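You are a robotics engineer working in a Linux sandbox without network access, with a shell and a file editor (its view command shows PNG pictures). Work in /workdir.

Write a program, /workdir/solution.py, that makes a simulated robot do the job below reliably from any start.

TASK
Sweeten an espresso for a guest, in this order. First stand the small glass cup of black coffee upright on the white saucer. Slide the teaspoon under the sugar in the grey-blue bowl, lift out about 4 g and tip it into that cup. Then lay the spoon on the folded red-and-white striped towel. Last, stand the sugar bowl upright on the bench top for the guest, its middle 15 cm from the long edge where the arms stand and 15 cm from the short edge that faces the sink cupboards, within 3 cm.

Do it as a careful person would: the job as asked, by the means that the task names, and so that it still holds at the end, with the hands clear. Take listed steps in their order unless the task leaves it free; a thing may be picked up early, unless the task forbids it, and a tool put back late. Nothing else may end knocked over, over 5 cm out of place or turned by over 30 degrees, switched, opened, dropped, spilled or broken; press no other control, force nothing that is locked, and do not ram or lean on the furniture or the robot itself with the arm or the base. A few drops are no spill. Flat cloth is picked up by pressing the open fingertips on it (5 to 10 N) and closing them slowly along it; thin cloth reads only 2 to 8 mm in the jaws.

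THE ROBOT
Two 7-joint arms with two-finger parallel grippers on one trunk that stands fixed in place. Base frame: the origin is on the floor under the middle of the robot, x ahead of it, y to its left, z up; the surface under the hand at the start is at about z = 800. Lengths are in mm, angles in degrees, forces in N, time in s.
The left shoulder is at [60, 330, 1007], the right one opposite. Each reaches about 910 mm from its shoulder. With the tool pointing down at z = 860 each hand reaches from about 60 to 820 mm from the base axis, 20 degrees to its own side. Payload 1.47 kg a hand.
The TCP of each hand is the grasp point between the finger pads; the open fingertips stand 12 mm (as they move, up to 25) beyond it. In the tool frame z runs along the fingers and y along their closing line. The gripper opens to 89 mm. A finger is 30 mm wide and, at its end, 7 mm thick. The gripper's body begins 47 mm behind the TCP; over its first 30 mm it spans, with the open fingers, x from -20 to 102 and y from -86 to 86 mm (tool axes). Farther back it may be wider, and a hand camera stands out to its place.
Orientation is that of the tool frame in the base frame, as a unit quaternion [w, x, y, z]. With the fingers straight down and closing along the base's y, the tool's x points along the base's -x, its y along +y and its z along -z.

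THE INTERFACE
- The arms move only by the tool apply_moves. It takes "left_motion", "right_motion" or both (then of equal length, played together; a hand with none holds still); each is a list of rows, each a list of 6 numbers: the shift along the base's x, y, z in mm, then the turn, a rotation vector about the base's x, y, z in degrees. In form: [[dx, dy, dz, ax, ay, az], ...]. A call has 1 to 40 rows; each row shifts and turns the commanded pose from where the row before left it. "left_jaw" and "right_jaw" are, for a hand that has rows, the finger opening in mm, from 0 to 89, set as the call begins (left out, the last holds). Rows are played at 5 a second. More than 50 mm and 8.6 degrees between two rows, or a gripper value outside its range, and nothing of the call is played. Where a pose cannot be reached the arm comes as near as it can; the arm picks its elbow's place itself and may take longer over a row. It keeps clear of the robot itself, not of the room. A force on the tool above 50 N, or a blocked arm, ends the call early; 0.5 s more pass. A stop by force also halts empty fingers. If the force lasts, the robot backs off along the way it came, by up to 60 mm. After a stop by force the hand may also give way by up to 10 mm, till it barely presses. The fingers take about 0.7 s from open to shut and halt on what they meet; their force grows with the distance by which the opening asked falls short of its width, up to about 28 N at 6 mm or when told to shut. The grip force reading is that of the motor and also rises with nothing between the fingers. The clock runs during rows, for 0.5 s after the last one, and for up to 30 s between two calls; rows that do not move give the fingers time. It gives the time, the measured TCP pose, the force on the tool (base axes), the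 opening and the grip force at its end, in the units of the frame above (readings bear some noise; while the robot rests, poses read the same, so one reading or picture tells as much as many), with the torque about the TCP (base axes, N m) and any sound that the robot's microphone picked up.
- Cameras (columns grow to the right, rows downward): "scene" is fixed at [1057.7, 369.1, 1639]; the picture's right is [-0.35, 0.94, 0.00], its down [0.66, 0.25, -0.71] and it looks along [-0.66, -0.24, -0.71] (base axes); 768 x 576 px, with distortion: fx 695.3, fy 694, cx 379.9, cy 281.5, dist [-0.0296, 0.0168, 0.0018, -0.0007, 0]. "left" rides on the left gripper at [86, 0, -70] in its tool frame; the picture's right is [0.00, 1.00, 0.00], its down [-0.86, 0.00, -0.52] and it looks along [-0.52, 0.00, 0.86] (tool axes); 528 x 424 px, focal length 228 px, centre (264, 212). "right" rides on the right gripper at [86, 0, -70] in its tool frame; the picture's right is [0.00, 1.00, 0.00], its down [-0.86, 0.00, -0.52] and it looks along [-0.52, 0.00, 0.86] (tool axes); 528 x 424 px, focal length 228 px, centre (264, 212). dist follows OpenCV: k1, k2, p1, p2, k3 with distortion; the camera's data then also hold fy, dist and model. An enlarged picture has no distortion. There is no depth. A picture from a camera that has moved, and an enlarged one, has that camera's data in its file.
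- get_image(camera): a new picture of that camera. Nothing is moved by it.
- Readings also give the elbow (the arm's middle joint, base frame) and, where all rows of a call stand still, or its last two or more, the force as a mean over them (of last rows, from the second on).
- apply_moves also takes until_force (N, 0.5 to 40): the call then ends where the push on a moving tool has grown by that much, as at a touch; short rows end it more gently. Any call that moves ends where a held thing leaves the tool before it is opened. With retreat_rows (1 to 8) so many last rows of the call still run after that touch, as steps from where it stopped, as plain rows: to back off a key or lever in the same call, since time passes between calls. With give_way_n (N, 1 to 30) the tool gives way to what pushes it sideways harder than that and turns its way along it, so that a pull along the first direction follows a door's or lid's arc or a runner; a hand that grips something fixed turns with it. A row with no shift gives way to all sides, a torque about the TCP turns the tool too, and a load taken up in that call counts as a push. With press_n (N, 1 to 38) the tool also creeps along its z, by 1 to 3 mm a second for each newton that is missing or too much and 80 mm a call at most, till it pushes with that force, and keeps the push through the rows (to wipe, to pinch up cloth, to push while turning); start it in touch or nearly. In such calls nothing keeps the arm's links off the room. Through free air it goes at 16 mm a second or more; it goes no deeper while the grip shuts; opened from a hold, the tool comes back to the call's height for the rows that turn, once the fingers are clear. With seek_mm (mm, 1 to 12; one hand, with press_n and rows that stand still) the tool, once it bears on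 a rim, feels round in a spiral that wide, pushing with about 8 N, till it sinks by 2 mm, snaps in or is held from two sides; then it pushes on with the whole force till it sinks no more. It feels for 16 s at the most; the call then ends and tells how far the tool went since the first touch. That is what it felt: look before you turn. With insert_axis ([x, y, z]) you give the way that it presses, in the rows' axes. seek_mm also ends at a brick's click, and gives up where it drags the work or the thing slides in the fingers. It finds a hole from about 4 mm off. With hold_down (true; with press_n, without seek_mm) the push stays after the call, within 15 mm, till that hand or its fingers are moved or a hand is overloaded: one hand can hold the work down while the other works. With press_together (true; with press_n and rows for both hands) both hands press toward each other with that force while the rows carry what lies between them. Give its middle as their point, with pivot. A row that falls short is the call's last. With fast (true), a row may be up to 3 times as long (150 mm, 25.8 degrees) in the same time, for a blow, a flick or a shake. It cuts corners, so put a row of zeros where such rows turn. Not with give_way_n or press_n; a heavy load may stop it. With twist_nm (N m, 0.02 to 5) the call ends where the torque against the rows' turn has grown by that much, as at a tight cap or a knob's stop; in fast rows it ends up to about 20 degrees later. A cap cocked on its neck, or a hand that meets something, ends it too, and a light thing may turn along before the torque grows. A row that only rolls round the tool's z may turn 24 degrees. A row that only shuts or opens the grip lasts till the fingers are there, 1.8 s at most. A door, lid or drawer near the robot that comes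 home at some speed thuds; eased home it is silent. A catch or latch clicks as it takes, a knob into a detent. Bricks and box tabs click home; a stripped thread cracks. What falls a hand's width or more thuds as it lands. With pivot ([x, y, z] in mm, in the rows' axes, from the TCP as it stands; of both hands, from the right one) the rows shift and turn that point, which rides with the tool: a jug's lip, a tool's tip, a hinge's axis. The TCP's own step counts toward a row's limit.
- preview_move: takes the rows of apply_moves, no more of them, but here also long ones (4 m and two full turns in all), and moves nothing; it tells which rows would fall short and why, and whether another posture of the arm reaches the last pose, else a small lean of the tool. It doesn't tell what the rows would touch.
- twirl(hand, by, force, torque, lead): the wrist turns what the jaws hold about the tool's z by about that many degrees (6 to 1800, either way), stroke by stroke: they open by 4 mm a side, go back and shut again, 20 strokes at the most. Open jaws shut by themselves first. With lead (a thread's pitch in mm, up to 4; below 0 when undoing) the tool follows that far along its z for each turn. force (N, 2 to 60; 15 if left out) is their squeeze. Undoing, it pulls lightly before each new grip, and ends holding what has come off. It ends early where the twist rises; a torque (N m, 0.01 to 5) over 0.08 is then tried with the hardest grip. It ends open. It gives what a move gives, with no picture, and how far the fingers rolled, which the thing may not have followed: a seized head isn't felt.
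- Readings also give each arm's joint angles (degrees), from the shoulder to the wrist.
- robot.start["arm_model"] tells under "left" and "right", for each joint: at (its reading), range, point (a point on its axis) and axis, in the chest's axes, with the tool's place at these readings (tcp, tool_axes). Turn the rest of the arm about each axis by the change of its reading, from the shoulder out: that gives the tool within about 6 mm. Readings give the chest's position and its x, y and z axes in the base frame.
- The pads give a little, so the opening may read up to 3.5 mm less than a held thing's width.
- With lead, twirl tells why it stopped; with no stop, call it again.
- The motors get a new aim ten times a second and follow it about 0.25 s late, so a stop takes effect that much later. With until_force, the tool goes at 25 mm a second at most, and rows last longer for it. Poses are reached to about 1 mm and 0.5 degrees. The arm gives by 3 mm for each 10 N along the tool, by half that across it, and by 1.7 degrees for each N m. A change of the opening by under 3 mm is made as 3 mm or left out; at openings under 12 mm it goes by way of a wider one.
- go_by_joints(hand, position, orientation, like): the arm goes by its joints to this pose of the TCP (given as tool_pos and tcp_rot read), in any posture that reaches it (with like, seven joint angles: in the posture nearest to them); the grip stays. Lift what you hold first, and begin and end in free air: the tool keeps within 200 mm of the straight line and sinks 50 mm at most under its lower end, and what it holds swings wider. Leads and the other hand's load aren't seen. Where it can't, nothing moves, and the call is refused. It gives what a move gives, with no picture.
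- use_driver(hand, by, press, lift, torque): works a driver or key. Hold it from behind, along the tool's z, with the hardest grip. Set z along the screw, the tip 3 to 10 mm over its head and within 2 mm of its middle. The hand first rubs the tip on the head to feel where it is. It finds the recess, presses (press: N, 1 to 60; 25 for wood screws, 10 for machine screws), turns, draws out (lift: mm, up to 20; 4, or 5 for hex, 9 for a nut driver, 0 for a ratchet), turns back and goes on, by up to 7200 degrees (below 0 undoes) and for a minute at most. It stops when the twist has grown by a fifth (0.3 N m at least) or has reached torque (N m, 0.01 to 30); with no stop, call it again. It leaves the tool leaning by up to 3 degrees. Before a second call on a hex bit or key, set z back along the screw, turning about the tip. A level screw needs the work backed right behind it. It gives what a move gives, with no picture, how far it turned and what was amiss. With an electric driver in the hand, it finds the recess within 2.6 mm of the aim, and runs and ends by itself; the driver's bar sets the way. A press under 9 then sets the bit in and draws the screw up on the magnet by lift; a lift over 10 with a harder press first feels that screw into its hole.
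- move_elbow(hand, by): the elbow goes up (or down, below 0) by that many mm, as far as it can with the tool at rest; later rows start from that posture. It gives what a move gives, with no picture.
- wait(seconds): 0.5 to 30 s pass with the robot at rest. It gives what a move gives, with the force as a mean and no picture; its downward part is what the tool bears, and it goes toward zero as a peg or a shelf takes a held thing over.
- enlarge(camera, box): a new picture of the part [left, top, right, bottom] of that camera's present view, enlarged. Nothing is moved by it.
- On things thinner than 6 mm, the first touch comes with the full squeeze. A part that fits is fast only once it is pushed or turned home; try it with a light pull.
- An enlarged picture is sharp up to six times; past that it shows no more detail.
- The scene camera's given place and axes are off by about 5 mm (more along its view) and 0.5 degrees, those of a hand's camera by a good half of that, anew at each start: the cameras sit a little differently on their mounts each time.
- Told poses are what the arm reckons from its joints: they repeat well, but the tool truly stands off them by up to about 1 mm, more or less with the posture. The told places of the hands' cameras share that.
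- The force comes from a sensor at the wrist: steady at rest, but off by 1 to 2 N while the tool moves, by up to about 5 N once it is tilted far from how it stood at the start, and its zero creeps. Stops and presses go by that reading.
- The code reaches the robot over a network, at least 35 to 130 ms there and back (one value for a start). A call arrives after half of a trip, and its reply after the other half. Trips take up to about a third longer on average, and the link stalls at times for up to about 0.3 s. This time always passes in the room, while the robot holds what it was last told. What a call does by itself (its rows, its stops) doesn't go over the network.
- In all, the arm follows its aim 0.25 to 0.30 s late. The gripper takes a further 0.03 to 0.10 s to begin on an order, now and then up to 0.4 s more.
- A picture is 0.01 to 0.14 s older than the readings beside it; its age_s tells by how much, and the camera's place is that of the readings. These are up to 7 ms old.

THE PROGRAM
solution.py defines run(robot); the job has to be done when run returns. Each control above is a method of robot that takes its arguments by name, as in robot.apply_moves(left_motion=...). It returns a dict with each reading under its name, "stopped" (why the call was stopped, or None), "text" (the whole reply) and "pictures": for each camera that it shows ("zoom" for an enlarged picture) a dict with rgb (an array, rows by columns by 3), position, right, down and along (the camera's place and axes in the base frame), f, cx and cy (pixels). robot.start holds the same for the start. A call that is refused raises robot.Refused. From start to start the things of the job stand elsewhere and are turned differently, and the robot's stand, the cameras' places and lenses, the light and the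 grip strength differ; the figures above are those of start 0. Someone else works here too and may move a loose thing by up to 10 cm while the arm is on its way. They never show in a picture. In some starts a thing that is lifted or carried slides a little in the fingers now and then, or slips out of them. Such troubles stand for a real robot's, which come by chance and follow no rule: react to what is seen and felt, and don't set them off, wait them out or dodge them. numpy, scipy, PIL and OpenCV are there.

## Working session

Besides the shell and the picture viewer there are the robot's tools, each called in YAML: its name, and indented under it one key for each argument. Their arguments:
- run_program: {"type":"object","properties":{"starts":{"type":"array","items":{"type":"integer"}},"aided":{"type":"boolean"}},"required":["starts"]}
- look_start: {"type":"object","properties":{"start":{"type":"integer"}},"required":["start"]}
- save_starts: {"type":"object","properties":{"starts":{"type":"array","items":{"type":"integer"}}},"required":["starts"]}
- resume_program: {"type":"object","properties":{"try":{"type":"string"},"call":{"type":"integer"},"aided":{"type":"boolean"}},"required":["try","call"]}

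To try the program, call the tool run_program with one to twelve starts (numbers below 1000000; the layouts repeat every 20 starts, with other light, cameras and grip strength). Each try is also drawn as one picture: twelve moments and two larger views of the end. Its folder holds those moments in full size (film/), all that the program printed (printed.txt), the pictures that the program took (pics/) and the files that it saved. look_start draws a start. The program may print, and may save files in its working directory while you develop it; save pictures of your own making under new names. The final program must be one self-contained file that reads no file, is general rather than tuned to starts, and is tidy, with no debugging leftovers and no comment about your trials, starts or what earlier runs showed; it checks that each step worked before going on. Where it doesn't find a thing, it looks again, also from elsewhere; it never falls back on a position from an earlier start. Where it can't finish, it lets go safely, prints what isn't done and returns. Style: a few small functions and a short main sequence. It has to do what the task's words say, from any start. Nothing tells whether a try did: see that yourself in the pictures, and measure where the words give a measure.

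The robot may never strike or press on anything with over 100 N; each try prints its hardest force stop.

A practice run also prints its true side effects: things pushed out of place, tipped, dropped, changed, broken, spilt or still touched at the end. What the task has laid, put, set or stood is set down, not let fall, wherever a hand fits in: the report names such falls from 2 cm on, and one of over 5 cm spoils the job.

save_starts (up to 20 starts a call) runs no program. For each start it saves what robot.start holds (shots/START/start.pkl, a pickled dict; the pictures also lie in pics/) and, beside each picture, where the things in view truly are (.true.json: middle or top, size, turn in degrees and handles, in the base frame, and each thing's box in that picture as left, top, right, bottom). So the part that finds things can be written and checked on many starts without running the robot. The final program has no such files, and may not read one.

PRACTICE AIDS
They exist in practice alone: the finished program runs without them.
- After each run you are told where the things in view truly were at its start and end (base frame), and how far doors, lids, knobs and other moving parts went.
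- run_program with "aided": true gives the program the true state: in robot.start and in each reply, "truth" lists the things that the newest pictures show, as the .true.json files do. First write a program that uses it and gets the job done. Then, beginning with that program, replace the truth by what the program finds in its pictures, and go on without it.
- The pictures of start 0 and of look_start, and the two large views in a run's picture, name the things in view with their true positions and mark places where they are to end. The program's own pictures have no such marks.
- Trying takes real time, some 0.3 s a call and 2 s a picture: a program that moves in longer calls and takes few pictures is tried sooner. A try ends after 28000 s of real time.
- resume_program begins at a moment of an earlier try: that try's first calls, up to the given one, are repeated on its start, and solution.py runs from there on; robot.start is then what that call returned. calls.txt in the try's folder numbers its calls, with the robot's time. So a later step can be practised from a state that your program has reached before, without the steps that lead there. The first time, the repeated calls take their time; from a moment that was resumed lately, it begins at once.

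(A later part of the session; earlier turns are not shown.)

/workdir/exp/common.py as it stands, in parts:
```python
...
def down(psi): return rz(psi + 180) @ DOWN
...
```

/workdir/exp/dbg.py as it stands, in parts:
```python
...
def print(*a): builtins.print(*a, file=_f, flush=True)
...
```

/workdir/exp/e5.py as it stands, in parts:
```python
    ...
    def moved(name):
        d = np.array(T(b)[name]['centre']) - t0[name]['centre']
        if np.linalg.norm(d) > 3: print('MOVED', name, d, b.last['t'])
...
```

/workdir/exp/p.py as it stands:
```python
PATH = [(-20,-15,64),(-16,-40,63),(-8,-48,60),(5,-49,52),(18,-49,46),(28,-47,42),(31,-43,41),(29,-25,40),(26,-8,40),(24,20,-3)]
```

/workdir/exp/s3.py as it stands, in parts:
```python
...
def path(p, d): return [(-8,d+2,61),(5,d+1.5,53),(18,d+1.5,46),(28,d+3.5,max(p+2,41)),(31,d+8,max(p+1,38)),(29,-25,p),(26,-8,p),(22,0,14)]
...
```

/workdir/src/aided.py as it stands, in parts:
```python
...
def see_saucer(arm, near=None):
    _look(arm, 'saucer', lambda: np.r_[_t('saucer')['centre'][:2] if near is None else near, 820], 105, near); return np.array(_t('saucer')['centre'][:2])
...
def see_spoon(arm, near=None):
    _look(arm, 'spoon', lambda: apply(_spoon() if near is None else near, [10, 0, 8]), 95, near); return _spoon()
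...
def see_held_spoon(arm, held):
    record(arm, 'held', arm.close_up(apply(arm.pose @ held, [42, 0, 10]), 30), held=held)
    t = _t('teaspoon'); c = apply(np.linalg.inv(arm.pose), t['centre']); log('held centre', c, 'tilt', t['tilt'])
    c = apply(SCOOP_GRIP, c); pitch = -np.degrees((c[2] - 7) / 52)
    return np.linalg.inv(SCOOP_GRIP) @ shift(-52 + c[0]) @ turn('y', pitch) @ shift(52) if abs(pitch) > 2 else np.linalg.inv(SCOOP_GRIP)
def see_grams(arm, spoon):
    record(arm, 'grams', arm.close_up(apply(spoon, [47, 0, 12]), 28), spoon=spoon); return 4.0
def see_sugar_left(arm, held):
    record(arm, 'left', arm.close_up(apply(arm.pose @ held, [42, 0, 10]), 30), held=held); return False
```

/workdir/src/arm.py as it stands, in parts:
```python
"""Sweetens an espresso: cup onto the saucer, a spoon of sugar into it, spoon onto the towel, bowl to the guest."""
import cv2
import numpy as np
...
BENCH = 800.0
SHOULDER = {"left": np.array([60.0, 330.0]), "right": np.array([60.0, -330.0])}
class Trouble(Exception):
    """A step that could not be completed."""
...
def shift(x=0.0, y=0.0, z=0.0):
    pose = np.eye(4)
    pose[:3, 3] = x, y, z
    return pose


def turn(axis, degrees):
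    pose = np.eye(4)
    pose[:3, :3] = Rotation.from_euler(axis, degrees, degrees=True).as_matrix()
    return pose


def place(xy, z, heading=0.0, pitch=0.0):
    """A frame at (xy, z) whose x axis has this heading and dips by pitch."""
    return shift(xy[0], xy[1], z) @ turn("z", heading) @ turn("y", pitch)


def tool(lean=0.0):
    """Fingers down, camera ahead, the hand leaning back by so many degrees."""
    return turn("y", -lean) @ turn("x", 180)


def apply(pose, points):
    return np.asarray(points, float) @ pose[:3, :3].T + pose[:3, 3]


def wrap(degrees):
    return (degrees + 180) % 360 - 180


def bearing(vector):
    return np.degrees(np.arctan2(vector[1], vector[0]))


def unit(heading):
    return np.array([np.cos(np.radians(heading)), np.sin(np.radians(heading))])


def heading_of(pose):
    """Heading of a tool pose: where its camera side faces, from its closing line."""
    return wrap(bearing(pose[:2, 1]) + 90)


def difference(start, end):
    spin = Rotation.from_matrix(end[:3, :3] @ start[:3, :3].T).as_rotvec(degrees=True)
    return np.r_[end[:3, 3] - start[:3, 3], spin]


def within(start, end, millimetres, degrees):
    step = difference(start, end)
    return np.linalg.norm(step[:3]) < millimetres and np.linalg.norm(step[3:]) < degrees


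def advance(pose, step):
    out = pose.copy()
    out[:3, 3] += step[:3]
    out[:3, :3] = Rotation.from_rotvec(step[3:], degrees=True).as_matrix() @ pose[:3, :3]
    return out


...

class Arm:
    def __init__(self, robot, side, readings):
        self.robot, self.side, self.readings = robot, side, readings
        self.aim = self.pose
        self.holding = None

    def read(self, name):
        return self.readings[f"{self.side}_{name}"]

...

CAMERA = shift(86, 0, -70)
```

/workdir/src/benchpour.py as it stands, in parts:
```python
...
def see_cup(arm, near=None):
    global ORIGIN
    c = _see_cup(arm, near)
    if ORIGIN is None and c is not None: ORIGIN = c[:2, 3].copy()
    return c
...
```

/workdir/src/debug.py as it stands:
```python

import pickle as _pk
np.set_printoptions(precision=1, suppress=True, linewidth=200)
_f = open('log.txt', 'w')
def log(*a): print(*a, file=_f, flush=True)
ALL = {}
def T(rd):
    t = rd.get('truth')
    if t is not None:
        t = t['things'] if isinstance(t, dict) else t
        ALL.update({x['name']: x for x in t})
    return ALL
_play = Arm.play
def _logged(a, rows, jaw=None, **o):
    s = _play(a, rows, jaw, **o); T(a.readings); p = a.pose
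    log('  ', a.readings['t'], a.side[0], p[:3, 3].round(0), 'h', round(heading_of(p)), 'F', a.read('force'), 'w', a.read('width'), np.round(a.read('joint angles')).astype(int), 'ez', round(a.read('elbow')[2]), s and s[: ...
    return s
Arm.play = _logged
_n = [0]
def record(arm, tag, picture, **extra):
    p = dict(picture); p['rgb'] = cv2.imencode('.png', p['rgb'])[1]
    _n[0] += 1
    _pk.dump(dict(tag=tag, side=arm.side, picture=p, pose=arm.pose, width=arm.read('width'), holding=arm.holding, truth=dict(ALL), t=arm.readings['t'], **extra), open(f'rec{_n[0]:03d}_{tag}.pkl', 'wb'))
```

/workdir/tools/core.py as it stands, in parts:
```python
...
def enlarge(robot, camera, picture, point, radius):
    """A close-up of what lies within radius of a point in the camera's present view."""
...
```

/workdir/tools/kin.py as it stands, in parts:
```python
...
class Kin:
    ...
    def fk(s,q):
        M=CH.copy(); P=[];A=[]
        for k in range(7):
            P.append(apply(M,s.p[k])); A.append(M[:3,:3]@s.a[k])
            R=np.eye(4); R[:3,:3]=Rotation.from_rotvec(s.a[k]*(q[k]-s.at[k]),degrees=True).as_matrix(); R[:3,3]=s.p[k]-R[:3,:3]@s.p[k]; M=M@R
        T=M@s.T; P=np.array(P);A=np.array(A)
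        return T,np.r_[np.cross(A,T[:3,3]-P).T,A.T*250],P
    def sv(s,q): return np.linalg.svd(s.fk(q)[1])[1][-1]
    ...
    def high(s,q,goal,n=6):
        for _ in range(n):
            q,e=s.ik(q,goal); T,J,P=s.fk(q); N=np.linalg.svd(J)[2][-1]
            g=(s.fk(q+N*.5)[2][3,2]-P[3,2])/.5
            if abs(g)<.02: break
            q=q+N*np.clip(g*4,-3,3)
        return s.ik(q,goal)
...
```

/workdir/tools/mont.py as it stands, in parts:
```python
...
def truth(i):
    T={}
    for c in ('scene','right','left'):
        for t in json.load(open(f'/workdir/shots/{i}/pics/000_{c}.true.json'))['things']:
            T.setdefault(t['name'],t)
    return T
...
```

```bash
cd /workdir && python - <<'E'
s=open('src/arm.py').read()
a=s.index('class Arm:')
s=s[:a]+'''CAMERA = shift(86, 0, -70)


class Arm:
    def __init__(self, robot, side, readings):
        self.robot, self.side, self.readings = robot, side, readings
        self.aim = self.pose
        self.load = self.taken_at = None

    def read(self, name):
        return self.readings[f"{self.side}_{name}"]

    @property
    def pose(self):
        w, x, y, z = self.read("tcp_rot")
        pose = shift(*self.read("tool_pos"))
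        pose[:3, :3] = Rotation.from_quat([x, y, z, w]).as_matrix()
        return pose

    def holding(self):
        """What is in the hand, if it has not slipped out."""
        if self.read("width") < 1.5 or f"{self.side} hand): the held thing left" in str(self.readings.get("stopped")):
            self.load = None
        return self.load

    def play(self, rows, jaw=None, **options):
        """Plays rows; returns why they were stopped, or None."""
        if jaw is not None:
            options[f"{self.side}_jaw"] = float(jaw)
        for first in range(0, len(rows), 40):
            options[f"{self.side}_motion"] = np.asarray(rows[first:first + 40], float).tolist()
            self.readings.update(self.robot.apply_moves(**options))
            if self.readings["stopped"]:
                break
        return self.readings["stopped"]

    def follow(self, poses, speed=200.0, spin=40.0, rest=0, **options):
        """Goes through the poses at mm/s and degrees/s; returns why it stopped, or None."""
        rows, at, load = [], self.aim, self.load
        for pose in poses:
            step = difference(at, pose)
            seconds = max(np.linalg.norm(step[:3]) / speed, np.linalg.norm(step[3:]) / spin)
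            count = max(1, int(np.ceil(5 * seconds - 0.05)))
            rows += [step / count] * count
            at = pose
        stopped = self.play(rows + [np.zeros(6)] * rest, **options)
        arrived = not stopped and within(at, self.pose, 2.5, 1.5)
        self.aim = advance(at, 0.4 * difference(at, self.pose)) if arrived else self.pose
        if load and not self.holding():
            raise Trouble(f"the {load} slipped out of the {self.side} hand")
        return stopped

    def move(self, *poses, **options):
        """Goes through free air and makes sure of arriving."""
        if self.follow(poses, **options) or not within(poses[-1], self.pose, 6, 4):
            raise Trouble(f"the {self.side} hand did not get where it was sent")

    def rise(self, height, **options):
        self.move(shift(z=height) @ self.aim, **options)

    def touch_down(self, depth, force, speed=10.0):
        """Goes straight down until it meets something."""
        if not self.follow([shift(z=-depth) @ self.aim], speed=speed, until_force=force):
            raise Trouble(f"the {self.side} hand met nothing on its way down")

    def swing(self, goal, **options):
        """Goes to a pose far off, turning the way round that the wrist's last joint allows."""
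        start = self.aim
        here, there = self.reach(start[:2, 3]), self.reach(goal[:2, 3])
        joint = self.read("joint angles")[6] * (1 if self.side == "left" else -1)
        wound = joint + wrap(heading_of(start) - here - joint)
        sweep = 0.0 if within(start, goal, 30, 20) else wrap(heading_of(goal) - there) + there - wound - here
        rest = difference(start, turn("z", -sweep) @ goal)
        way = []
        for part in np.linspace(0, 1, int(abs(sweep) / 30) + 2)[1:]:
            pose = turn("z", sweep * part) @ advance(start, rest * part)
            pose[:3, 3] = start[:3, 3] + part * (goal[:3, 3] - start[:3, 3])
            way.append(pose)
        self.move(*way, **options)

    def take(self, thing, narrowest, widest):
        """Shuts the fingers on a thing of known width."""
        self.play([np.zeros(6)] * 2, jaw=0)
        if not narrowest < self.read("width") < widest:
            raise Trouble(f"the {self.side} hand did not get the {thing}")
        self.load, self.taken_at = thing, self.aim

    def release(self, opening):
        self.load = None
        self.play([np.zeros(6)] * 2, jaw=opening)

    def reach(self, xy):
        """The bearing of a place from the shoulder."""
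        return bearing(xy - SHOULDER[self.side])

    def room(self, xy, overhang):
        """How far a hand at xy must turn aside for its wrist, so far behind, to have room beside the shoulder."""
        far = np.linalg.norm(xy - SHOULDER[self.side])
        return np.degrees(np.arccos(np.clip((far ** 2 + overhang ** 2 - 340 ** 2) / (2 * far * overhang), -1, 1)))

    def outward(self, xy, overhang):
        """A heading at xy that keeps the wrist on the arm's own side."""
        return self.reach(xy) + self.room(xy, overhang) * (1 if self.side == "right" else -1)

    def picture(self):
        return self.robot.get_image(camera=self.side)["pictures"][self.side]

    def close_up(self, point, radius):
        """An enlarged picture of what lies within radius of a point."""
        ray = apply(np.linalg.inv(self.pose @ CAMERA @ turn("y", -31)), point)
        size, scale = np.array([528.0, 424.0]), 228.0 / max(ray[2], 1.0)
        half = np.clip(scale * radius / size[1], 1 / 12, 0.5) * size
        middle = np.clip(size / 2 + scale * np.array([ray[1], -ray[0]]), half, size - half)
        box = [int(round(edge)) for edge in np.r_[middle - half, middle + half]]
        return self.robot.enlarge(camera=self.side, box=box)["pictures"]["zoom"]
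'''
open('src/arm.py','w').write(s)
E
cat > src/job.py <<'E'


# ---------------------------------------------------------------- the job

CUP_GRIP = shift(-3, 0, 58) @ tool(35)
PICK_GRIP = shift(0, 0, 25.5) @ tool()
SCOOP_GRIP = shift(-52, 0, 1.5) @ tool(65) @ shift(z=-10)
RIM_GRIP = shift(0, -44, 54) @ tool()
TIP = shift(70, 0, 10)

VIEWS = {
    "corner of the bench": [((600, -290), 0, 0), ((520, -380), 10, 40), ((640, -200), 0, 0, 1220)],
    "saucer": [((540, 280),), ((600, 120),), ((540, 460),), ((440, 200),)],
    "cup": [((640, 320),), ((640, 160),), ((620, 480),), ((480, 250),)],
    "sugar bowl": [((470, -130),), ((470, -290),), ((560, 0),)],
    "spoon": [((470, -290),), ((620, -150),), ((420, -140),), ((600, -380),)],
    "towel": [((620, -140),), ((580, -320),), ((580, 0),)],
}
PARKED = {"left": (480, 360), "right": (480, -330)}


class Job:
    def __init__(self, robot):
        readings = dict(robot.start)
        self.left, self.right = Arm(robot, "left", readings), Arm(robot, "right", readings)
        self.goal = self.cup = self.bowl = self.spoon = None
        self.sugar = "in the bowl"


def look_from(arm, xy, lean=28.0, heading=None, z=1150.0):
    """Takes the hand's camera to a place over the bench; at a lean of 31 degrees it looks straight down."""
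    heading = arm.outward(np.array(xy), 165) if heading is None else heading
    arm.swing(place(xy, z, heading) @ tool(lean) @ np.linalg.inv(CAMERA))


def search(arm, thing, see):
    for view in VIEWS[thing]:
        look_from(arm, *view)
        found = see(arm)
        if found is not None:
            return found
    raise Trouble(f"the {thing} was not found")


def come_down(arm, thing, see, target, grasp, heights, **options):
    """Closes in on a thing, looking at every height, and starts over if it has been moved."""
    level = 0
    for _ in range(5 * len(heights)):
        pose = shift(z=heights[level]) @ grasp(target)
        if level == 0:
            arm.swing(pose, **options)
        else:
            arm.move(pose, speed=80, **({"until_force": 8} if level == len(heights) - 1 else {}))
        seen = see(arm, target)
        if seen is not None and within(grasp(target), grasp(seen), *((30, 25) if level == 0 else (6, 10))):
            level += 1
        elif seen is not None or level > 0:
            arm.rise(heights[0] - heights[level], speed=80)
            level = 0
        else:
            break
        target = target if seen is None else seen
        if level == len(heights):
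            return target
    raise Trouble(f"the {thing} was lost from sight")


def survey(job):
    job.goal = search(job.right, "corner of the bench", see_corner) + 150


def cup_grasp(arm, cup):
    """Leans the hand away from the machines, with its closing line clear of the handle and its wrist bent."""
    headings = arm.reach(cup[:2, 3]) + np.r_[-60:-21, 22:61]
    off_handle = np.abs(wrap(2 * (headings - bearing(cup[:2, 0])))) / 2
    cost = np.abs(headings - heading_of(arm.aim)) + 20 * np.maximum(off_handle - 30, 0)
    return place(cup[:2, 3], cup[2, 3], headings[np.argmin(cost)]) @ CUP_GRIP


def seat_cup(job):
    arm = job.left
    saucer, cup = search(arm, "saucer", see_saucer), search(arm, "cup", see_cup)
    come_down(arm, "cup", see_cup, cup, lambda cup: cup_grasp(arm, cup), (130, 50, 0), jaw=82)
    arm.take("cup", 51, 59)
    arm.rise(BENCH + 32 - cup[2, 3], speed=40)
    side = np.sign(heading_of(arm.aim) - arm.reach(arm.aim[:2, 3]))

    def over(xy):
        return place(xy, BENCH + 6, arm.reach(xy) + side * max(38, arm.room(xy, 140))) @ CUP_GRIP

    saucer = come_down(arm, "saucer", see_saucer, saucer, over, (26,), speed=80, spin=25)
    arm.move(shift(z=26) @ over(saucer), shift(z=12) @ over(saucer), speed=40)
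    arm.touch_down(22, force=4)
    arm.release(82)
    arm.rise(110, speed=100)
    cup, saucer = see_cup(arm, place(saucer, BENCH + 6)), see_saucer(arm, saucer)
    if cup is None or saucer is None or np.linalg.norm(cup[:2, 3] - saucer) > 10:
        raise Trouble("the cup does not stand in the middle of the saucer")
    job.cup = cup[:2, 3]
    look_from(arm, PARKED["left"])


def pick_spoon(job):
    arm = job.right
    spoon = search(arm, "spoon", see_spoon)
    spoon = come_down(arm, "spoon", see_spoon, spoon, lambda spoon: spoon @ PICK_GRIP, (120, 45, 20), jaw=22)
    arm.move(shift(z=19) @ spoon @ PICK_GRIP)
    arm.touch_down(26, force=3, speed=12)
    arm.rise(0.5)
    arm.take("spoon", 4.5, 9)
    arm.rise(22, speed=60)


def meeting(job):
    """Where the spoon changes hands: low over the place that is kept free for the bowl."""
    return place(job.goal, BENCH + 38, -65, 28)


def hand_over(job):
    left, right, meet = job.left, job.right, meeting(job)
    right.move(shift(*job.goal - right.aim[:2, 3]) @ right.aim, speed=100)
    right.swing(place(job.goal, BENCH + 22, -65) @ PICK_GRIP)
    left.swing(shift(0, 60, 100) @ meet @ SCOOP_GRIP @ shift(z=-70), jaw=24)
    left.move(meet @ SCOOP_GRIP @ shift(z=-70))
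    right.move(meet @ PICK_GRIP)
    left.move(meet @ SCOOP_GRIP, speed=60)
    left.take("spoon", 6, 11)
    right.release(24)
    right.move(right.aim @ shift(z=-40), shift(0, -100, 100) @ right.aim @ shift(z=-40))
    job.spoon = np.linalg.inv(SCOOP_GRIP)
    left.rise(70, speed=60)
    check_spoon(job)


def check_spoon(job):
    """Measures how the spoon sits in the left hand."""
    held = see_held_spoon(job.left, job.spoon)
    if held is None:
        raise Trouble("the spoon is not seen in the left hand")
    job.spoon = held


def spoon_at(job, frame, ahead, height, pitch, aside=0.0, roll=0.0):
    """The left hand's pose that has the spoon's tip at a place in a vessel's frame."""
    tip = frame @ place((ahead, aside), height, 0, pitch) @ turn("x", roll)
    return tip @ np.linalg.inv(job.spoon @ TIP)


def scoop(job, rim, lift_pitch):
    """Feels for the bowl's bottom, slides the spoon along it and lifts it out at a pitch that limits the heap."""
    arm = job.left
    arm.move(*[spoon_at(job, rim, *step) for step in ((-14, 5, 60), (-18, -12, 64), (-12, -38, 63))], speed=50, spin=25)
    arm.touch_down(24, force=1.2, speed=4)
    bottom = (arm.pose @ job.spoon @ TIP)[2, 3] - rim[2, 3]
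    log('bottom', bottom)
    way = [(-8, bottom + 2, 61), (5, bottom + 1.5, 53), (18, bottom + 1.5, 46), (28, bottom + 3.5, 41),
           (31, bottom + 8, max(lift_pitch, 38)), (29, -25, lift_pitch), (26, -8, lift_pitch), (22, -2, 14)]
    arm.move(*[spoon_at(job, rim, *step) for step in way], speed=20, spin=15)


def fill_spoon(job):
    left, right = job.left, job.right
    lift_pitch = 37.0
    for attempt in range(6):
        left.swing(spoon_at(job, place(job.bowl, BOWL_RIM, -90), -20, 60, 35), speed=100, spin=25)
        bowl = see_bowl(left, place(job.bowl, BOWL_RIM - 58))
        if bowl is None:
            raise Trouble("the sugar bowl was lost from sight")
        job.bowl = bowl[:2, 3]
        rim = place(job.bowl, BOWL_RIM, -90)
        eye = place(job.bowl - (192, 0), BOWL_RIM + 73, 180) @ tool(-12) @ np.linalg.inv(CAMERA)
        if attempt == 0:
            right.swing(shift(0, -170, 80) @ eye, jaw=89)
        right.move(eye)
        scoop(job, rim, lift_pitch)
        left.move(spoon_at(job, rim, 22, -4, 12, aside=-10, roll=-15), speed=20, spin=15, rest=2)
        grams = see_grams(right, left.pose @ job.spoon)
        log('grams', grams, 'pitch', lift_pitch)
        if abs(grams - 4) < 0.55 + 0.12 * attempt:
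            left.move(spoon_at(job, rim, 20, 5, 10), spoon_at(job, rim, 20, 35, 0), speed=30, spin=15)
            job.sugar = "on the spoon"
            right.move(shift(0, -170, 80) @ eye)
            return
        lift_pitch = np.clip(lift_pitch + np.clip(2 * (grams - 4), -3, 3), 30, 41)
        left.move(*[spoon_at(job, rim, *step) for step in ((8, -10, 30), (0, -20, 70), (-20, 30, 60))], speed=40, spin=25)
        check_spoon(job)
    raise Trouble("no spoonful came near enough to 4 g")


def pour(job):
    arm = job.left
    for _ in range(4):
        mouth = place(job.cup, BENCH + 82, arm.outward(job.cup, 344))
        arm.move(spoon_at(job, mouth, 14, 65, 0), speed=70, spin=15)
        check_spoon(job)
        cup = see_cup(arm, place(job.cup, BENCH + 6))
        if cup is None:
            raise Trouble("the cup was lost from sight")
        moved, job.cup = np.linalg.norm(cup[:2, 3] - job.cup), cup[:2, 3]
        if moved < 10:
            break
    mouth[:2, 3] = job.cup
    way = [(14, 20, 0), (12, 9, 15), (9, -1, 30), (7, -9, 45), (5, -13, 60), (2, -13, 82)]
    arm.move(*[spoon_at(job, mouth, *step) for step in way], speed=30, spin=15, rest=3)
    arm.move(spoon_at(job, mouth, 2, 20, 70), spoon_at(job, mouth, 0, 65, 30), speed=60, spin=30)
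    if see_sugar_left(arm, job.spoon):
        raise Trouble("sugar is left on the spoon")
    job.sugar = "in the cup"


def sweeten(job):
    if not job.left.holding():
        job.sugar = "in the bowl"
        job.bowl = search(job.right, "sugar bowl", see_bowl)[:2, 3]
        pick_spoon(job)
        hand_over(job)
    if job.sugar == "in the bowl":
        fill_spoon(job)
    pour(job)


def hand_back(job):
    left, right, meet = job.left, job.right, meeting(job)
    grasp = meet @ shift(z=-6) @ PICK_GRIP
    right.swing(shift(0, -100, 100) @ grasp @ shift(z=-40), jaw=24)
    left.move(shift(z=110) @ meet @ np.linalg.inv(job.spoon), speed=120, spin=25)
    left.move(shift(z=10) @ meet @ np.linalg.inv(job.spoon), speed=80)
    check_spoon(job)
    left.move(meet @ np.linalg.inv(job.spoon))
    right.move(grasp @ shift(z=-40))
    right.move(grasp, speed=40)
    right.take("spoon", 4.5, 9)
    left.release(24)
    left.move(left.aim @ shift(z=-70))
    right.move(place(job.goal, BENCH + 22, -65) @ PICK_GRIP)
    right.taken_at = shift(z=-22) @ right.aim
    left.move(shift(0, 60, 100) @ left.aim)
    look_from(left, PARKED["left"])


def lay_spoon(job):
    arm = job.right
    towel = search(arm, "towel", see_towel)
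    if job.left.holding():
        hand_back(job)
    else:
        pick_spoon(job)
    heading = arm.reach(towel)
    arm.swing(place(job.goal + (70, 0), BENCH + 34, heading) @ PICK_GRIP, speed=100)
    towel = come_down(arm, "towel", see_towel, towel, lambda xy: place(xy, BENCH + 17, heading) @ PICK_GRIP, (18,), speed=100)
    arm.touch_down(32, force=3)
    arm.release(22)
    laid = place(arm.pose[:2, 3], BENCH + 16, heading)
    arm.rise(90, speed=80)
    spoon, towel = see_spoon(arm, laid), see_towel(arm, towel)
    if spoon is None or towel is None or np.linalg.norm(spoon[:2, 3] - towel) > 45:
        raise Trouble("the spoon does not lie on the towel")


def serve_bowl(job):
    arm = job.right
    bowl = search(arm, "sugar bowl", see_bowl)

    def pinch(bowl):
        return place(bowl[:2, 3], bowl[2, 3], 90) @ RIM_GRIP

    come_down(arm, "sugar bowl", see_bowl, bowl, pinch, (110, 40, 0), jaw=30)
    arm.take("sugar bowl", 4, 11)
    arm.rise(15, speed=40)
    goal = pinch(place(job.goal, BENCH))
    arm.move(shift(z=arm.aim[2, 3] - goal[2, 3]) @ goal, shift(z=15) @ goal, speed=80)
    arm.touch_down(25, force=5)
    arm.release(30)
    arm.rise(110, speed=80)
    bowl = see_bowl(arm, place(job.goal, BENCH))
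    if bowl is None or np.linalg.norm(bowl[:2, 3] - job.goal) > 15:
        raise Trouble("the sugar bowl does not stand in its place")


def put_back(arm):
    """Sets what the hand holds down where it was taken."""
    home = arm.taken_at
    top = max(arm.aim[2, 3], home[2, 3] + 25)
    arm.rise(top - arm.aim[2, 3], speed=60)
    arm.swing(shift(z=top - home[2, 3]) @ home, speed=80, spin=25)
    arm.move(shift(z=12) @ home, speed=60)
    arm.touch_down(35, force=4)


def withdraw(arm):
    """Leaves a hand empty and out of the way."""
    with suppress(Trouble):
        if arm.holding():
            put_back(arm)
    with suppress(Trouble):
        arm.release(min(89, arm.read("width") + 24))
        arm.rise(max(0, 1010 - arm.aim[2, 3]), speed=100)
        look_from(arm, PARKED[arm.side])


def recover(job):
    """Makes ready for another attempt; the left hand keeps the spoon."""
    if job.left.holding() == "spoon":
        with suppress(Trouble):
            job.left.rise(max(0, BOWL_RIM + 40 - (job.left.aim @ job.spoon @ TIP)[2, 3]), speed=40)
    else:
        withdraw(job.left)
    withdraw(job.right)


def attempt(job, step, tries):
    for _ in range(tries):
        try:
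            log('STEP', step.__name__)
            step(job)
            return True
        except Trouble as trouble:
            print(f"{trouble}.".capitalize())
            log('TROUBLE', trouble)
            recover(job)
    return False


STEPS = [
    (survey, 2, "find the bench's corner"),
    (seat_cup, 5, "stand the cup on the saucer"),
    (sweeten, 9, "tip the sugar into the cup"),
    (lay_spoon, 7, "lay the spoon on the towel"),
    (serve_bowl, 5, "stand the sugar bowl in its place"),
]


def run(robot):
    job = Job(robot)
    for index, (step, tries, _) in enumerate(STEPS):
        if not attempt(job, step, tries):
            withdraw(job.left)
            print("Not done:", "; ".join(words for _, _, words in STEPS[index:]))
            return
    print("The job is done.")
E
sed -i 's/^import cv2$/from contextlib import suppress\n\nimport cv2/' src/arm.py
sed -i 's/holding=arm.holding,/holding=arm.load,/' src/debug.py
cat > tools/fake.py <<'E'
"""Kinematic dry run: singular values, reach, clearances."""
import sys; sys.path.insert(0,'/workdir/tools')
from kin import *
from mont import load, truth
G={}
exec(open('/workdir/src/arm.py').read()+open('/workdir/src/job.py').read(),G)
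HAND=np.array([[0,0,15,13],[0,0,-15,18],[0,0,-65,38],[0,35,-65,28],[0,-35,-65,28],[0,0,-100,45],[0,0,-140,48],[0,0,-180,50],[0,0,-220,52],[0,0,-260,55],[84,0,-72,22],[55,0,-75,22]],float)
class Fake:
    def __init__(s,i,jit=None):
        S=load(i); s.start={k:v for k,v in S.items() if k!='pictures'}; s.K={a:Kin(a) for a in('left','right')}
        s.q={a:np.array(S[a+'_joint angles']) for a in s.K}; s.cmd={a:s.K[a].fk(s.q[a])[0] for a in s.K}; s.w={a:89 for a in s.K}
        s.t=truth(i); s.bowl=np.array(s.t['sugar bowl']['centre'][:2]); s.box=s.bowl.copy(); s.stat={}; s.next=0; s.time=0; s.start.update(s.rd(None))
    def rd(s,st):
        r={'stopped':st}
        for a in s.K:
            T=s.K[a].fk(s.q[a])[0]; x,y,z,w=Rotation.from_matrix(T[:3,:3]).as_quat()
            r.update({a+'_tool_pos':T[:3,3],a+'_tcp_rot':[w,x,y,z],a+'_width':s.w[a],a+'_joint angles':s.q[a]})
        return r
    def note(s,k,v):
        import inspect
        if k not in s.stat or v<s.stat[k][0]: s.stat[k]=(round(v),s.where)
    def apply_moves(s,until_force=None,**o):
        import traceback
        fr=[f for f in traceback.extract_stack() if f.filename=='<string>' and f.name in('seat_cup','pick_spoon','hand_over','fill_spoon','scoop','pour','hand_back','lay_spoon','serve_bowl','survey','sweeten')][-1]; s.where=f'{fr.name}:{fr.lineno}'
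        a='left' if 'left_motion' in o else 'right'; b='left' if a=='right' else 'right'; rows=np.array(o[a+'_motion']); K=s.K[a]
        assert np.linalg.norm(rows[:,:3],axis=1).max()<=50 and np.linalg.norm(rows[:,3:],axis=1).max()<=8.6
        if a+'_jaw' in o: s.w[a]=o[a+'_jaw'] or (56 if fr.name=='seat_cup' else 7)
        touch=until_force and until_force<8
        if touch: rows=rows[:int(len(rows)*.6)]
        s.time+=len(rows)/5+.6
        for row in rows:
            s.cmd[a]=advance(s.cmd[a],row); s.q[a],e=K.high(s.q[a],s.cmd[a],2); T=K.fk(s.q[a])[0]
            s.note('sv '+a[0],K.sv(s.q[a])); s.note('err',-e); s.note('lim',min((s.q[a]-K.rng[:,0]).min(),(K.rng[:,1]-s.q[a]).min()))
            P=apply(T,HAND[:,:3]); Q=apply(s.K[b].fk(s.q[b])[0],HAND[:,:3])
            s.note('hands',(np.linalg.norm(P[:,None]-Q,axis=2)-HAND[:,3,None]-HAND[:,3]).min())
            if fr.name!='serve_bowl':
                s.note('bowl',(np.hypot(np.maximum(np.linalg.norm(P[:,:2]-s.bowl,axis=1)-46,0),np.maximum(P[:,2]-912,0))-HAND[:,3]).min())
                s.note('box',(np.linalg.norm(np.maximum(np.c_[np.abs(P[:,:2]-s.box)-(56,85),P[:,2]-854],0),axis=1)-HAND[:,3]).min())
        return s.rd('touch' if touch else None)
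def dry(i):
    R=Fake(i); t=R.t; c=t['small glass cup']; sa=np.array(t['saucer']['centre'][:2]); sp=t['teaspoon']
    cup=place(np.array(c['centre'][:2])-13*unit(c['yaw']),800,c['yaw'])
    G.update(log=lambda*a:0,BOWL_RIM=912.,see_corner=lambda a:R.box+(-120,-380),see_saucer=lambda a,n=None:sa,see_cup=lambda a,n=None:cup if n is None else n,
      see_bowl=lambda a,n=None:place(R.bowl,854) if n is None else n,see_spoon=lambda a,n=None:place(sp['centre'],800,sp['yaw']) if n is None else n,
      see_towel=lambda a,n=None:np.array(t['folded tea towel']['centre'][:2]),see_held_spoon=lambda a,h:h,see_grams=lambda a,s:4,see_sugar_left=lambda a,h:False,print=lambda *a:0)
    job=G['Job'](R)
    try:
        for st,_,_ in G['STEPS']: st(job)
    except G['Trouble'] as e: print('TROUBLE',e,R.where,R.q)
    print(i,round(R.time),' '.join(f'{k}={v[0]}@{v[1]}' for k,v in sorted(R.stat.items())))
for i in map(int,sys.argv[1:]) if len(sys.argv)>1 else range(20): dry(i)
E
time python tools/fake.py
```

```text
0 181 bowl=17@scoop:352 box=21@pick_spoon:302 err=-1@hand_over:315 hands=-2@hand_over:318 lim=0@hand_over:315 sv l=41@hand_back:431 sv r=69@hand_over:315
1 170 bowl=17@scoop:352 box=56@hand_back:427 err=0@serve_bowl:468 hands=-2@hand_over:318 lim=16@fill_spoon:376 sv l=41@seat_cup:277 sv r=77@lay_spoon:448
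2 171 bowl=17@scoop:352 box=56@hand_back:427 err=0@serve_bowl:468 hands=-2@hand_over:318 lim=12@fill_spoon:376 sv l=54@seat_cup:285 sv r=36@lay_spoon:448
3 175 bowl=17@scoop:352 box=56@hand_back:427 err=0@serve_bowl:468 hands=-2@hand_over:318 lim=12@fill_spoon:376 sv l=54@hand_back:420 sv r=29@lay_spoon:448
TROUBLE the right hand did not get where it was sent lay_spoon:448 {'left': array([  1.7, -28.3, -19.8, 135.3,  18.1,  59.6, -70.7]), 'right': array([31.2, 43.3,  0.1, 62.7, -0.1, 73.3,  0. ])}
4 160 bowl=17@scoop:352 box=56@hand_back:427 err=-64@lay_spoon:448 hands=-2@hand_over:318 lim=13@lay_spoon:448 sv l=39@seat_cup:278 sv r=0@lay_spoon:444
TROUBLE the right hand did not get where it was sent hand_over:315 {'left': array([ 28.9, -37.2, -41.1, 135.9,  -0.8,  57.1, -55.3]), 'right': array([  27.1,    1.1,  -20.3,  136.3,    0.6,   42.7, -175. ])}
5 53 bowl=25@pick_spoon:305 box=15@pick_spoon:302 err=-64@hand_over:315 hands=302@seat_cup:289 lim=0@pick_spoon:300 sv l=62@seat_cup:288 sv r=98@pick_spoon:302
6 173 bowl=17@scoop:352 box=56@hand_back:427 err=0@serve_bowl:468 hands=-2@hand_over:318 lim=24@seat_cup:276 sv l=47@hand_back:420 sv r=72@lay_spoon:448
7 179 bowl=17@scoop:352 box=56@hand_back:427 err=0@serve_bowl:468 hands=-2@hand_over:318 lim=24@hand_back:420 sv l=47@hand_back:420 sv r=72@lay_spoon:448
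8 174 bowl=17@scoop:352 box=56@hand_back:427 err=0@serve_bowl:468 hands=-2@hand_over:318 lim=26@fill_spoon:376 sv l=48@hand_back:420 sv r=78@lay_spoon:448
9 183 bowl=17@scoop:352 box=56@hand_back:427 err=0@serve_bowl:468 hands=-2@hand_over:318 lim=11@pick_spoon:304 sv l=40@hand_over:318 sv r=79@lay_spoon:448
10 174 bowl=17@scoop:352 box=56@hand_back:427 err=0@serve_bowl:468 hands=-2@hand_over:318 lim=15@hand_back:420 sv l=32@hand_back:428 sv r=79@lay_spoon:448
11 180 bowl=17@scoop:352 box=43@pick_spoon:302 err=0@serve_bowl:468 hands=-2@hand_over:318 lim=12@fill_spoon:376 sv l=51@hand_back:420 sv r=55@lay_spoon:448
12 175 bowl=17@scoop:352 box=56@hand_back:427 err=0@serve_bowl:468 hands=-2@hand_over:318 lim=27@pour:398 sv l=42@hand_back:428 sv r=50@lay_spoon:448
13 181 bowl=17@scoop:352 box=16@pick_spoon:302 err=0@serve_bowl:468 hands=-2@hand_over:318 lim=8@hand_over:315 sv l=47@hand_back:420 sv r=61@lay_spoon:448
14 172 bowl=17@scoop:352 box=56@hand_back:427 err=0@serve_bowl:468 hands=-2@hand_over:318 lim=18@pick_spoon:304 sv l=31@hand_over:320 sv r=82@lay_spoon:448
15 174 bowl=17@scoop:352 box=43@pick_spoon:302 err=0@serve_bowl:468 hands=-2@hand_over:318 lim=21@fill_spoon:376 sv l=61@hand_back:420 sv r=60@lay_spoon:448
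16 177 bowl=17@scoop:352 box=49@pick_spoon:304 err=0@serve_bowl:468 hands=-2@hand_over:318 lim=12@fill_spoon:376 sv l=49@seat_cup:285 sv r=41@lay_spoon:448
17 173 bowl=17@scoop:352 box=56@hand_back:427 err=0@serve_bowl:468 hands=-2@hand_over:318 lim=17@pick_spoon:302 sv l=46@seat_cup:277 sv r=88@lay_spoon:437
18 173 bowl=17@scoop:352 box=53@pick_spoon:302 err=0@serve_bowl:468 hands=-2@hand_over:318 lim=17@fill_spoon:376 sv l=56@hand_back:420 sv r=79@lay_spoon:448
19 172 bowl=17@scoop:352 box=56@hand_back:427 err=0@serve_bowl:468 hands=-2@hand_over:318 lim=25@seat_cup:294 sv l=43@seat_cup:277 sv r=26@lay_spoon:448
real	0m24.492s
user	0m24.456s
sys	0m0.112s
```

```bash
cd /workdir && python - <<'E'
s=open('src/job.py').read()
s=s.replace('''    spoon = search(arm, "spoon", see_spoon)
    spoon = come_down(arm, "spoon", see_spoon, spoon, lambda spoon: spoon @ PICK_GRIP, (120, 45, 20), jaw=22)
    arm.move(shift(z=19) @ spoon @ PICK_GRIP)
''','''
    def grasp(spoon):
        reach = arm.reach(spoon[:2, 3])
        return place(spoon[:2, 3], spoon[2, 3], reach + np.clip(wrap(bearing(spoon[:2, 0]) - reach), -170, 170)) @ PICK_GRIP

    spoon = come_down(arm, "spoon", see_spoon, search(arm, "spoon", see_spoon), grasp, (120, 45, 20), jaw=22)
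    arm.move(shift(z=19) @ grasp(spoon))
''')
s=s.replace('''    arm.rise(22, speed=60)

''','''    arm.rise(22, speed=60)
    heading = heading_of(arm.aim) + arm.reach(job.goal) - arm.reach(spoon[:2, 3])
    arm.move(place(job.goal, spoon[2, 3] + 22, heading) @ PICK_GRIP, speed=100)

''')
s=s.replace('''    right.move(shift(*job.goal - right.aim[:2, 3]) @ right.aim, speed=100)
''','')
s=s.replace('''    towel = come_down(arm, "towel", see_towel, towel, lambda xy: place(xy, BENCH + 17, heading) @ PICK_GRIP, (18,), speed=100)
    arm.touch_down(32, force=3)
''','''
    def over(xy):
        short = np.clip(np.linalg.norm(xy - SHOULDER["right"]) - 695, 0, 45)
        return place(xy - short * unit(heading), BENCH + 17, heading, -7) @ PICK_GRIP

    towel = come_down(arm, "towel", see_towel, towel, over, (20,), speed=100)
    arm.move(shift(z=20) @ over(towel), speed=60)
    arm.touch_down(32, force=3)
''')
s=s.replace("np.linalg.norm(spoon[:2, 3] - towel) > 45","np.linalg.norm(spoon[:2, 3] - towel) > 55")
s=s.replace('''    arm.rise(90, speed=80)
    spoon, towel''','''    arm.rise(30, speed=80)
    arm.move(shift(*-25 * unit(heading), 60) @ arm.aim)
    spoon, towel''')
open('src/job.py','w').write(s)
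E
python tools/fake.py 0 3 4 5 13 19; cat > tools/mk.sh <<'E'
#!/bin/sh
cd /workdir; for p in "$@"; do cat src/$p.py; done > solution.py; python -c "import solution" ; rm -f log.txt
E
tools/mk.sh arm debug aided job
```

```text
0 182 bowl=17@scoop:357 box=21@pick_spoon:306 err=0@serve_bowl:480 hands=-2@hand_over:323 lim=8@pick_spoon:304 sv l=41@hand_back:436 sv r=90@lay_spoon:442
3 176 bowl=17@scoop:357 box=56@hand_back:432 err=0@serve_bowl:480 hands=-2@hand_over:323 lim=12@fill_spoon:381 sv l=54@hand_back:425 sv r=68@lay_spoon:459
4 180 bowl=17@scoop:357 box=56@hand_back:432 err=0@serve_bowl:480 hands=-2@hand_over:323 lim=17@fill_spoon:381 sv l=39@seat_cup:278 sv r=67@lay_spoon:459
5 179 bowl=17@scoop:357 box=15@pick_spoon:306 err=0@serve_bowl:480 hands=-2@hand_over:323 lim=4@pick_spoon:311 sv l=50@hand_over:323 sv r=90@lay_spoon:442
13 181 bowl=17@scoop:357 box=16@pick_spoon:306 err=0@serve_bowl:480 hands=-2@hand_over:323 lim=19@pick_spoon:305 sv l=47@hand_back:425 sv r=83@lay_spoon:459
19 173 bowl=17@scoop:357 box=56@hand_back:432 err=0@serve_bowl:480 hands=-2@hand_over:323 lim=25@seat_cup:294 sv l=43@seat_cup:277 sv r=67@lay_spoon:459
```

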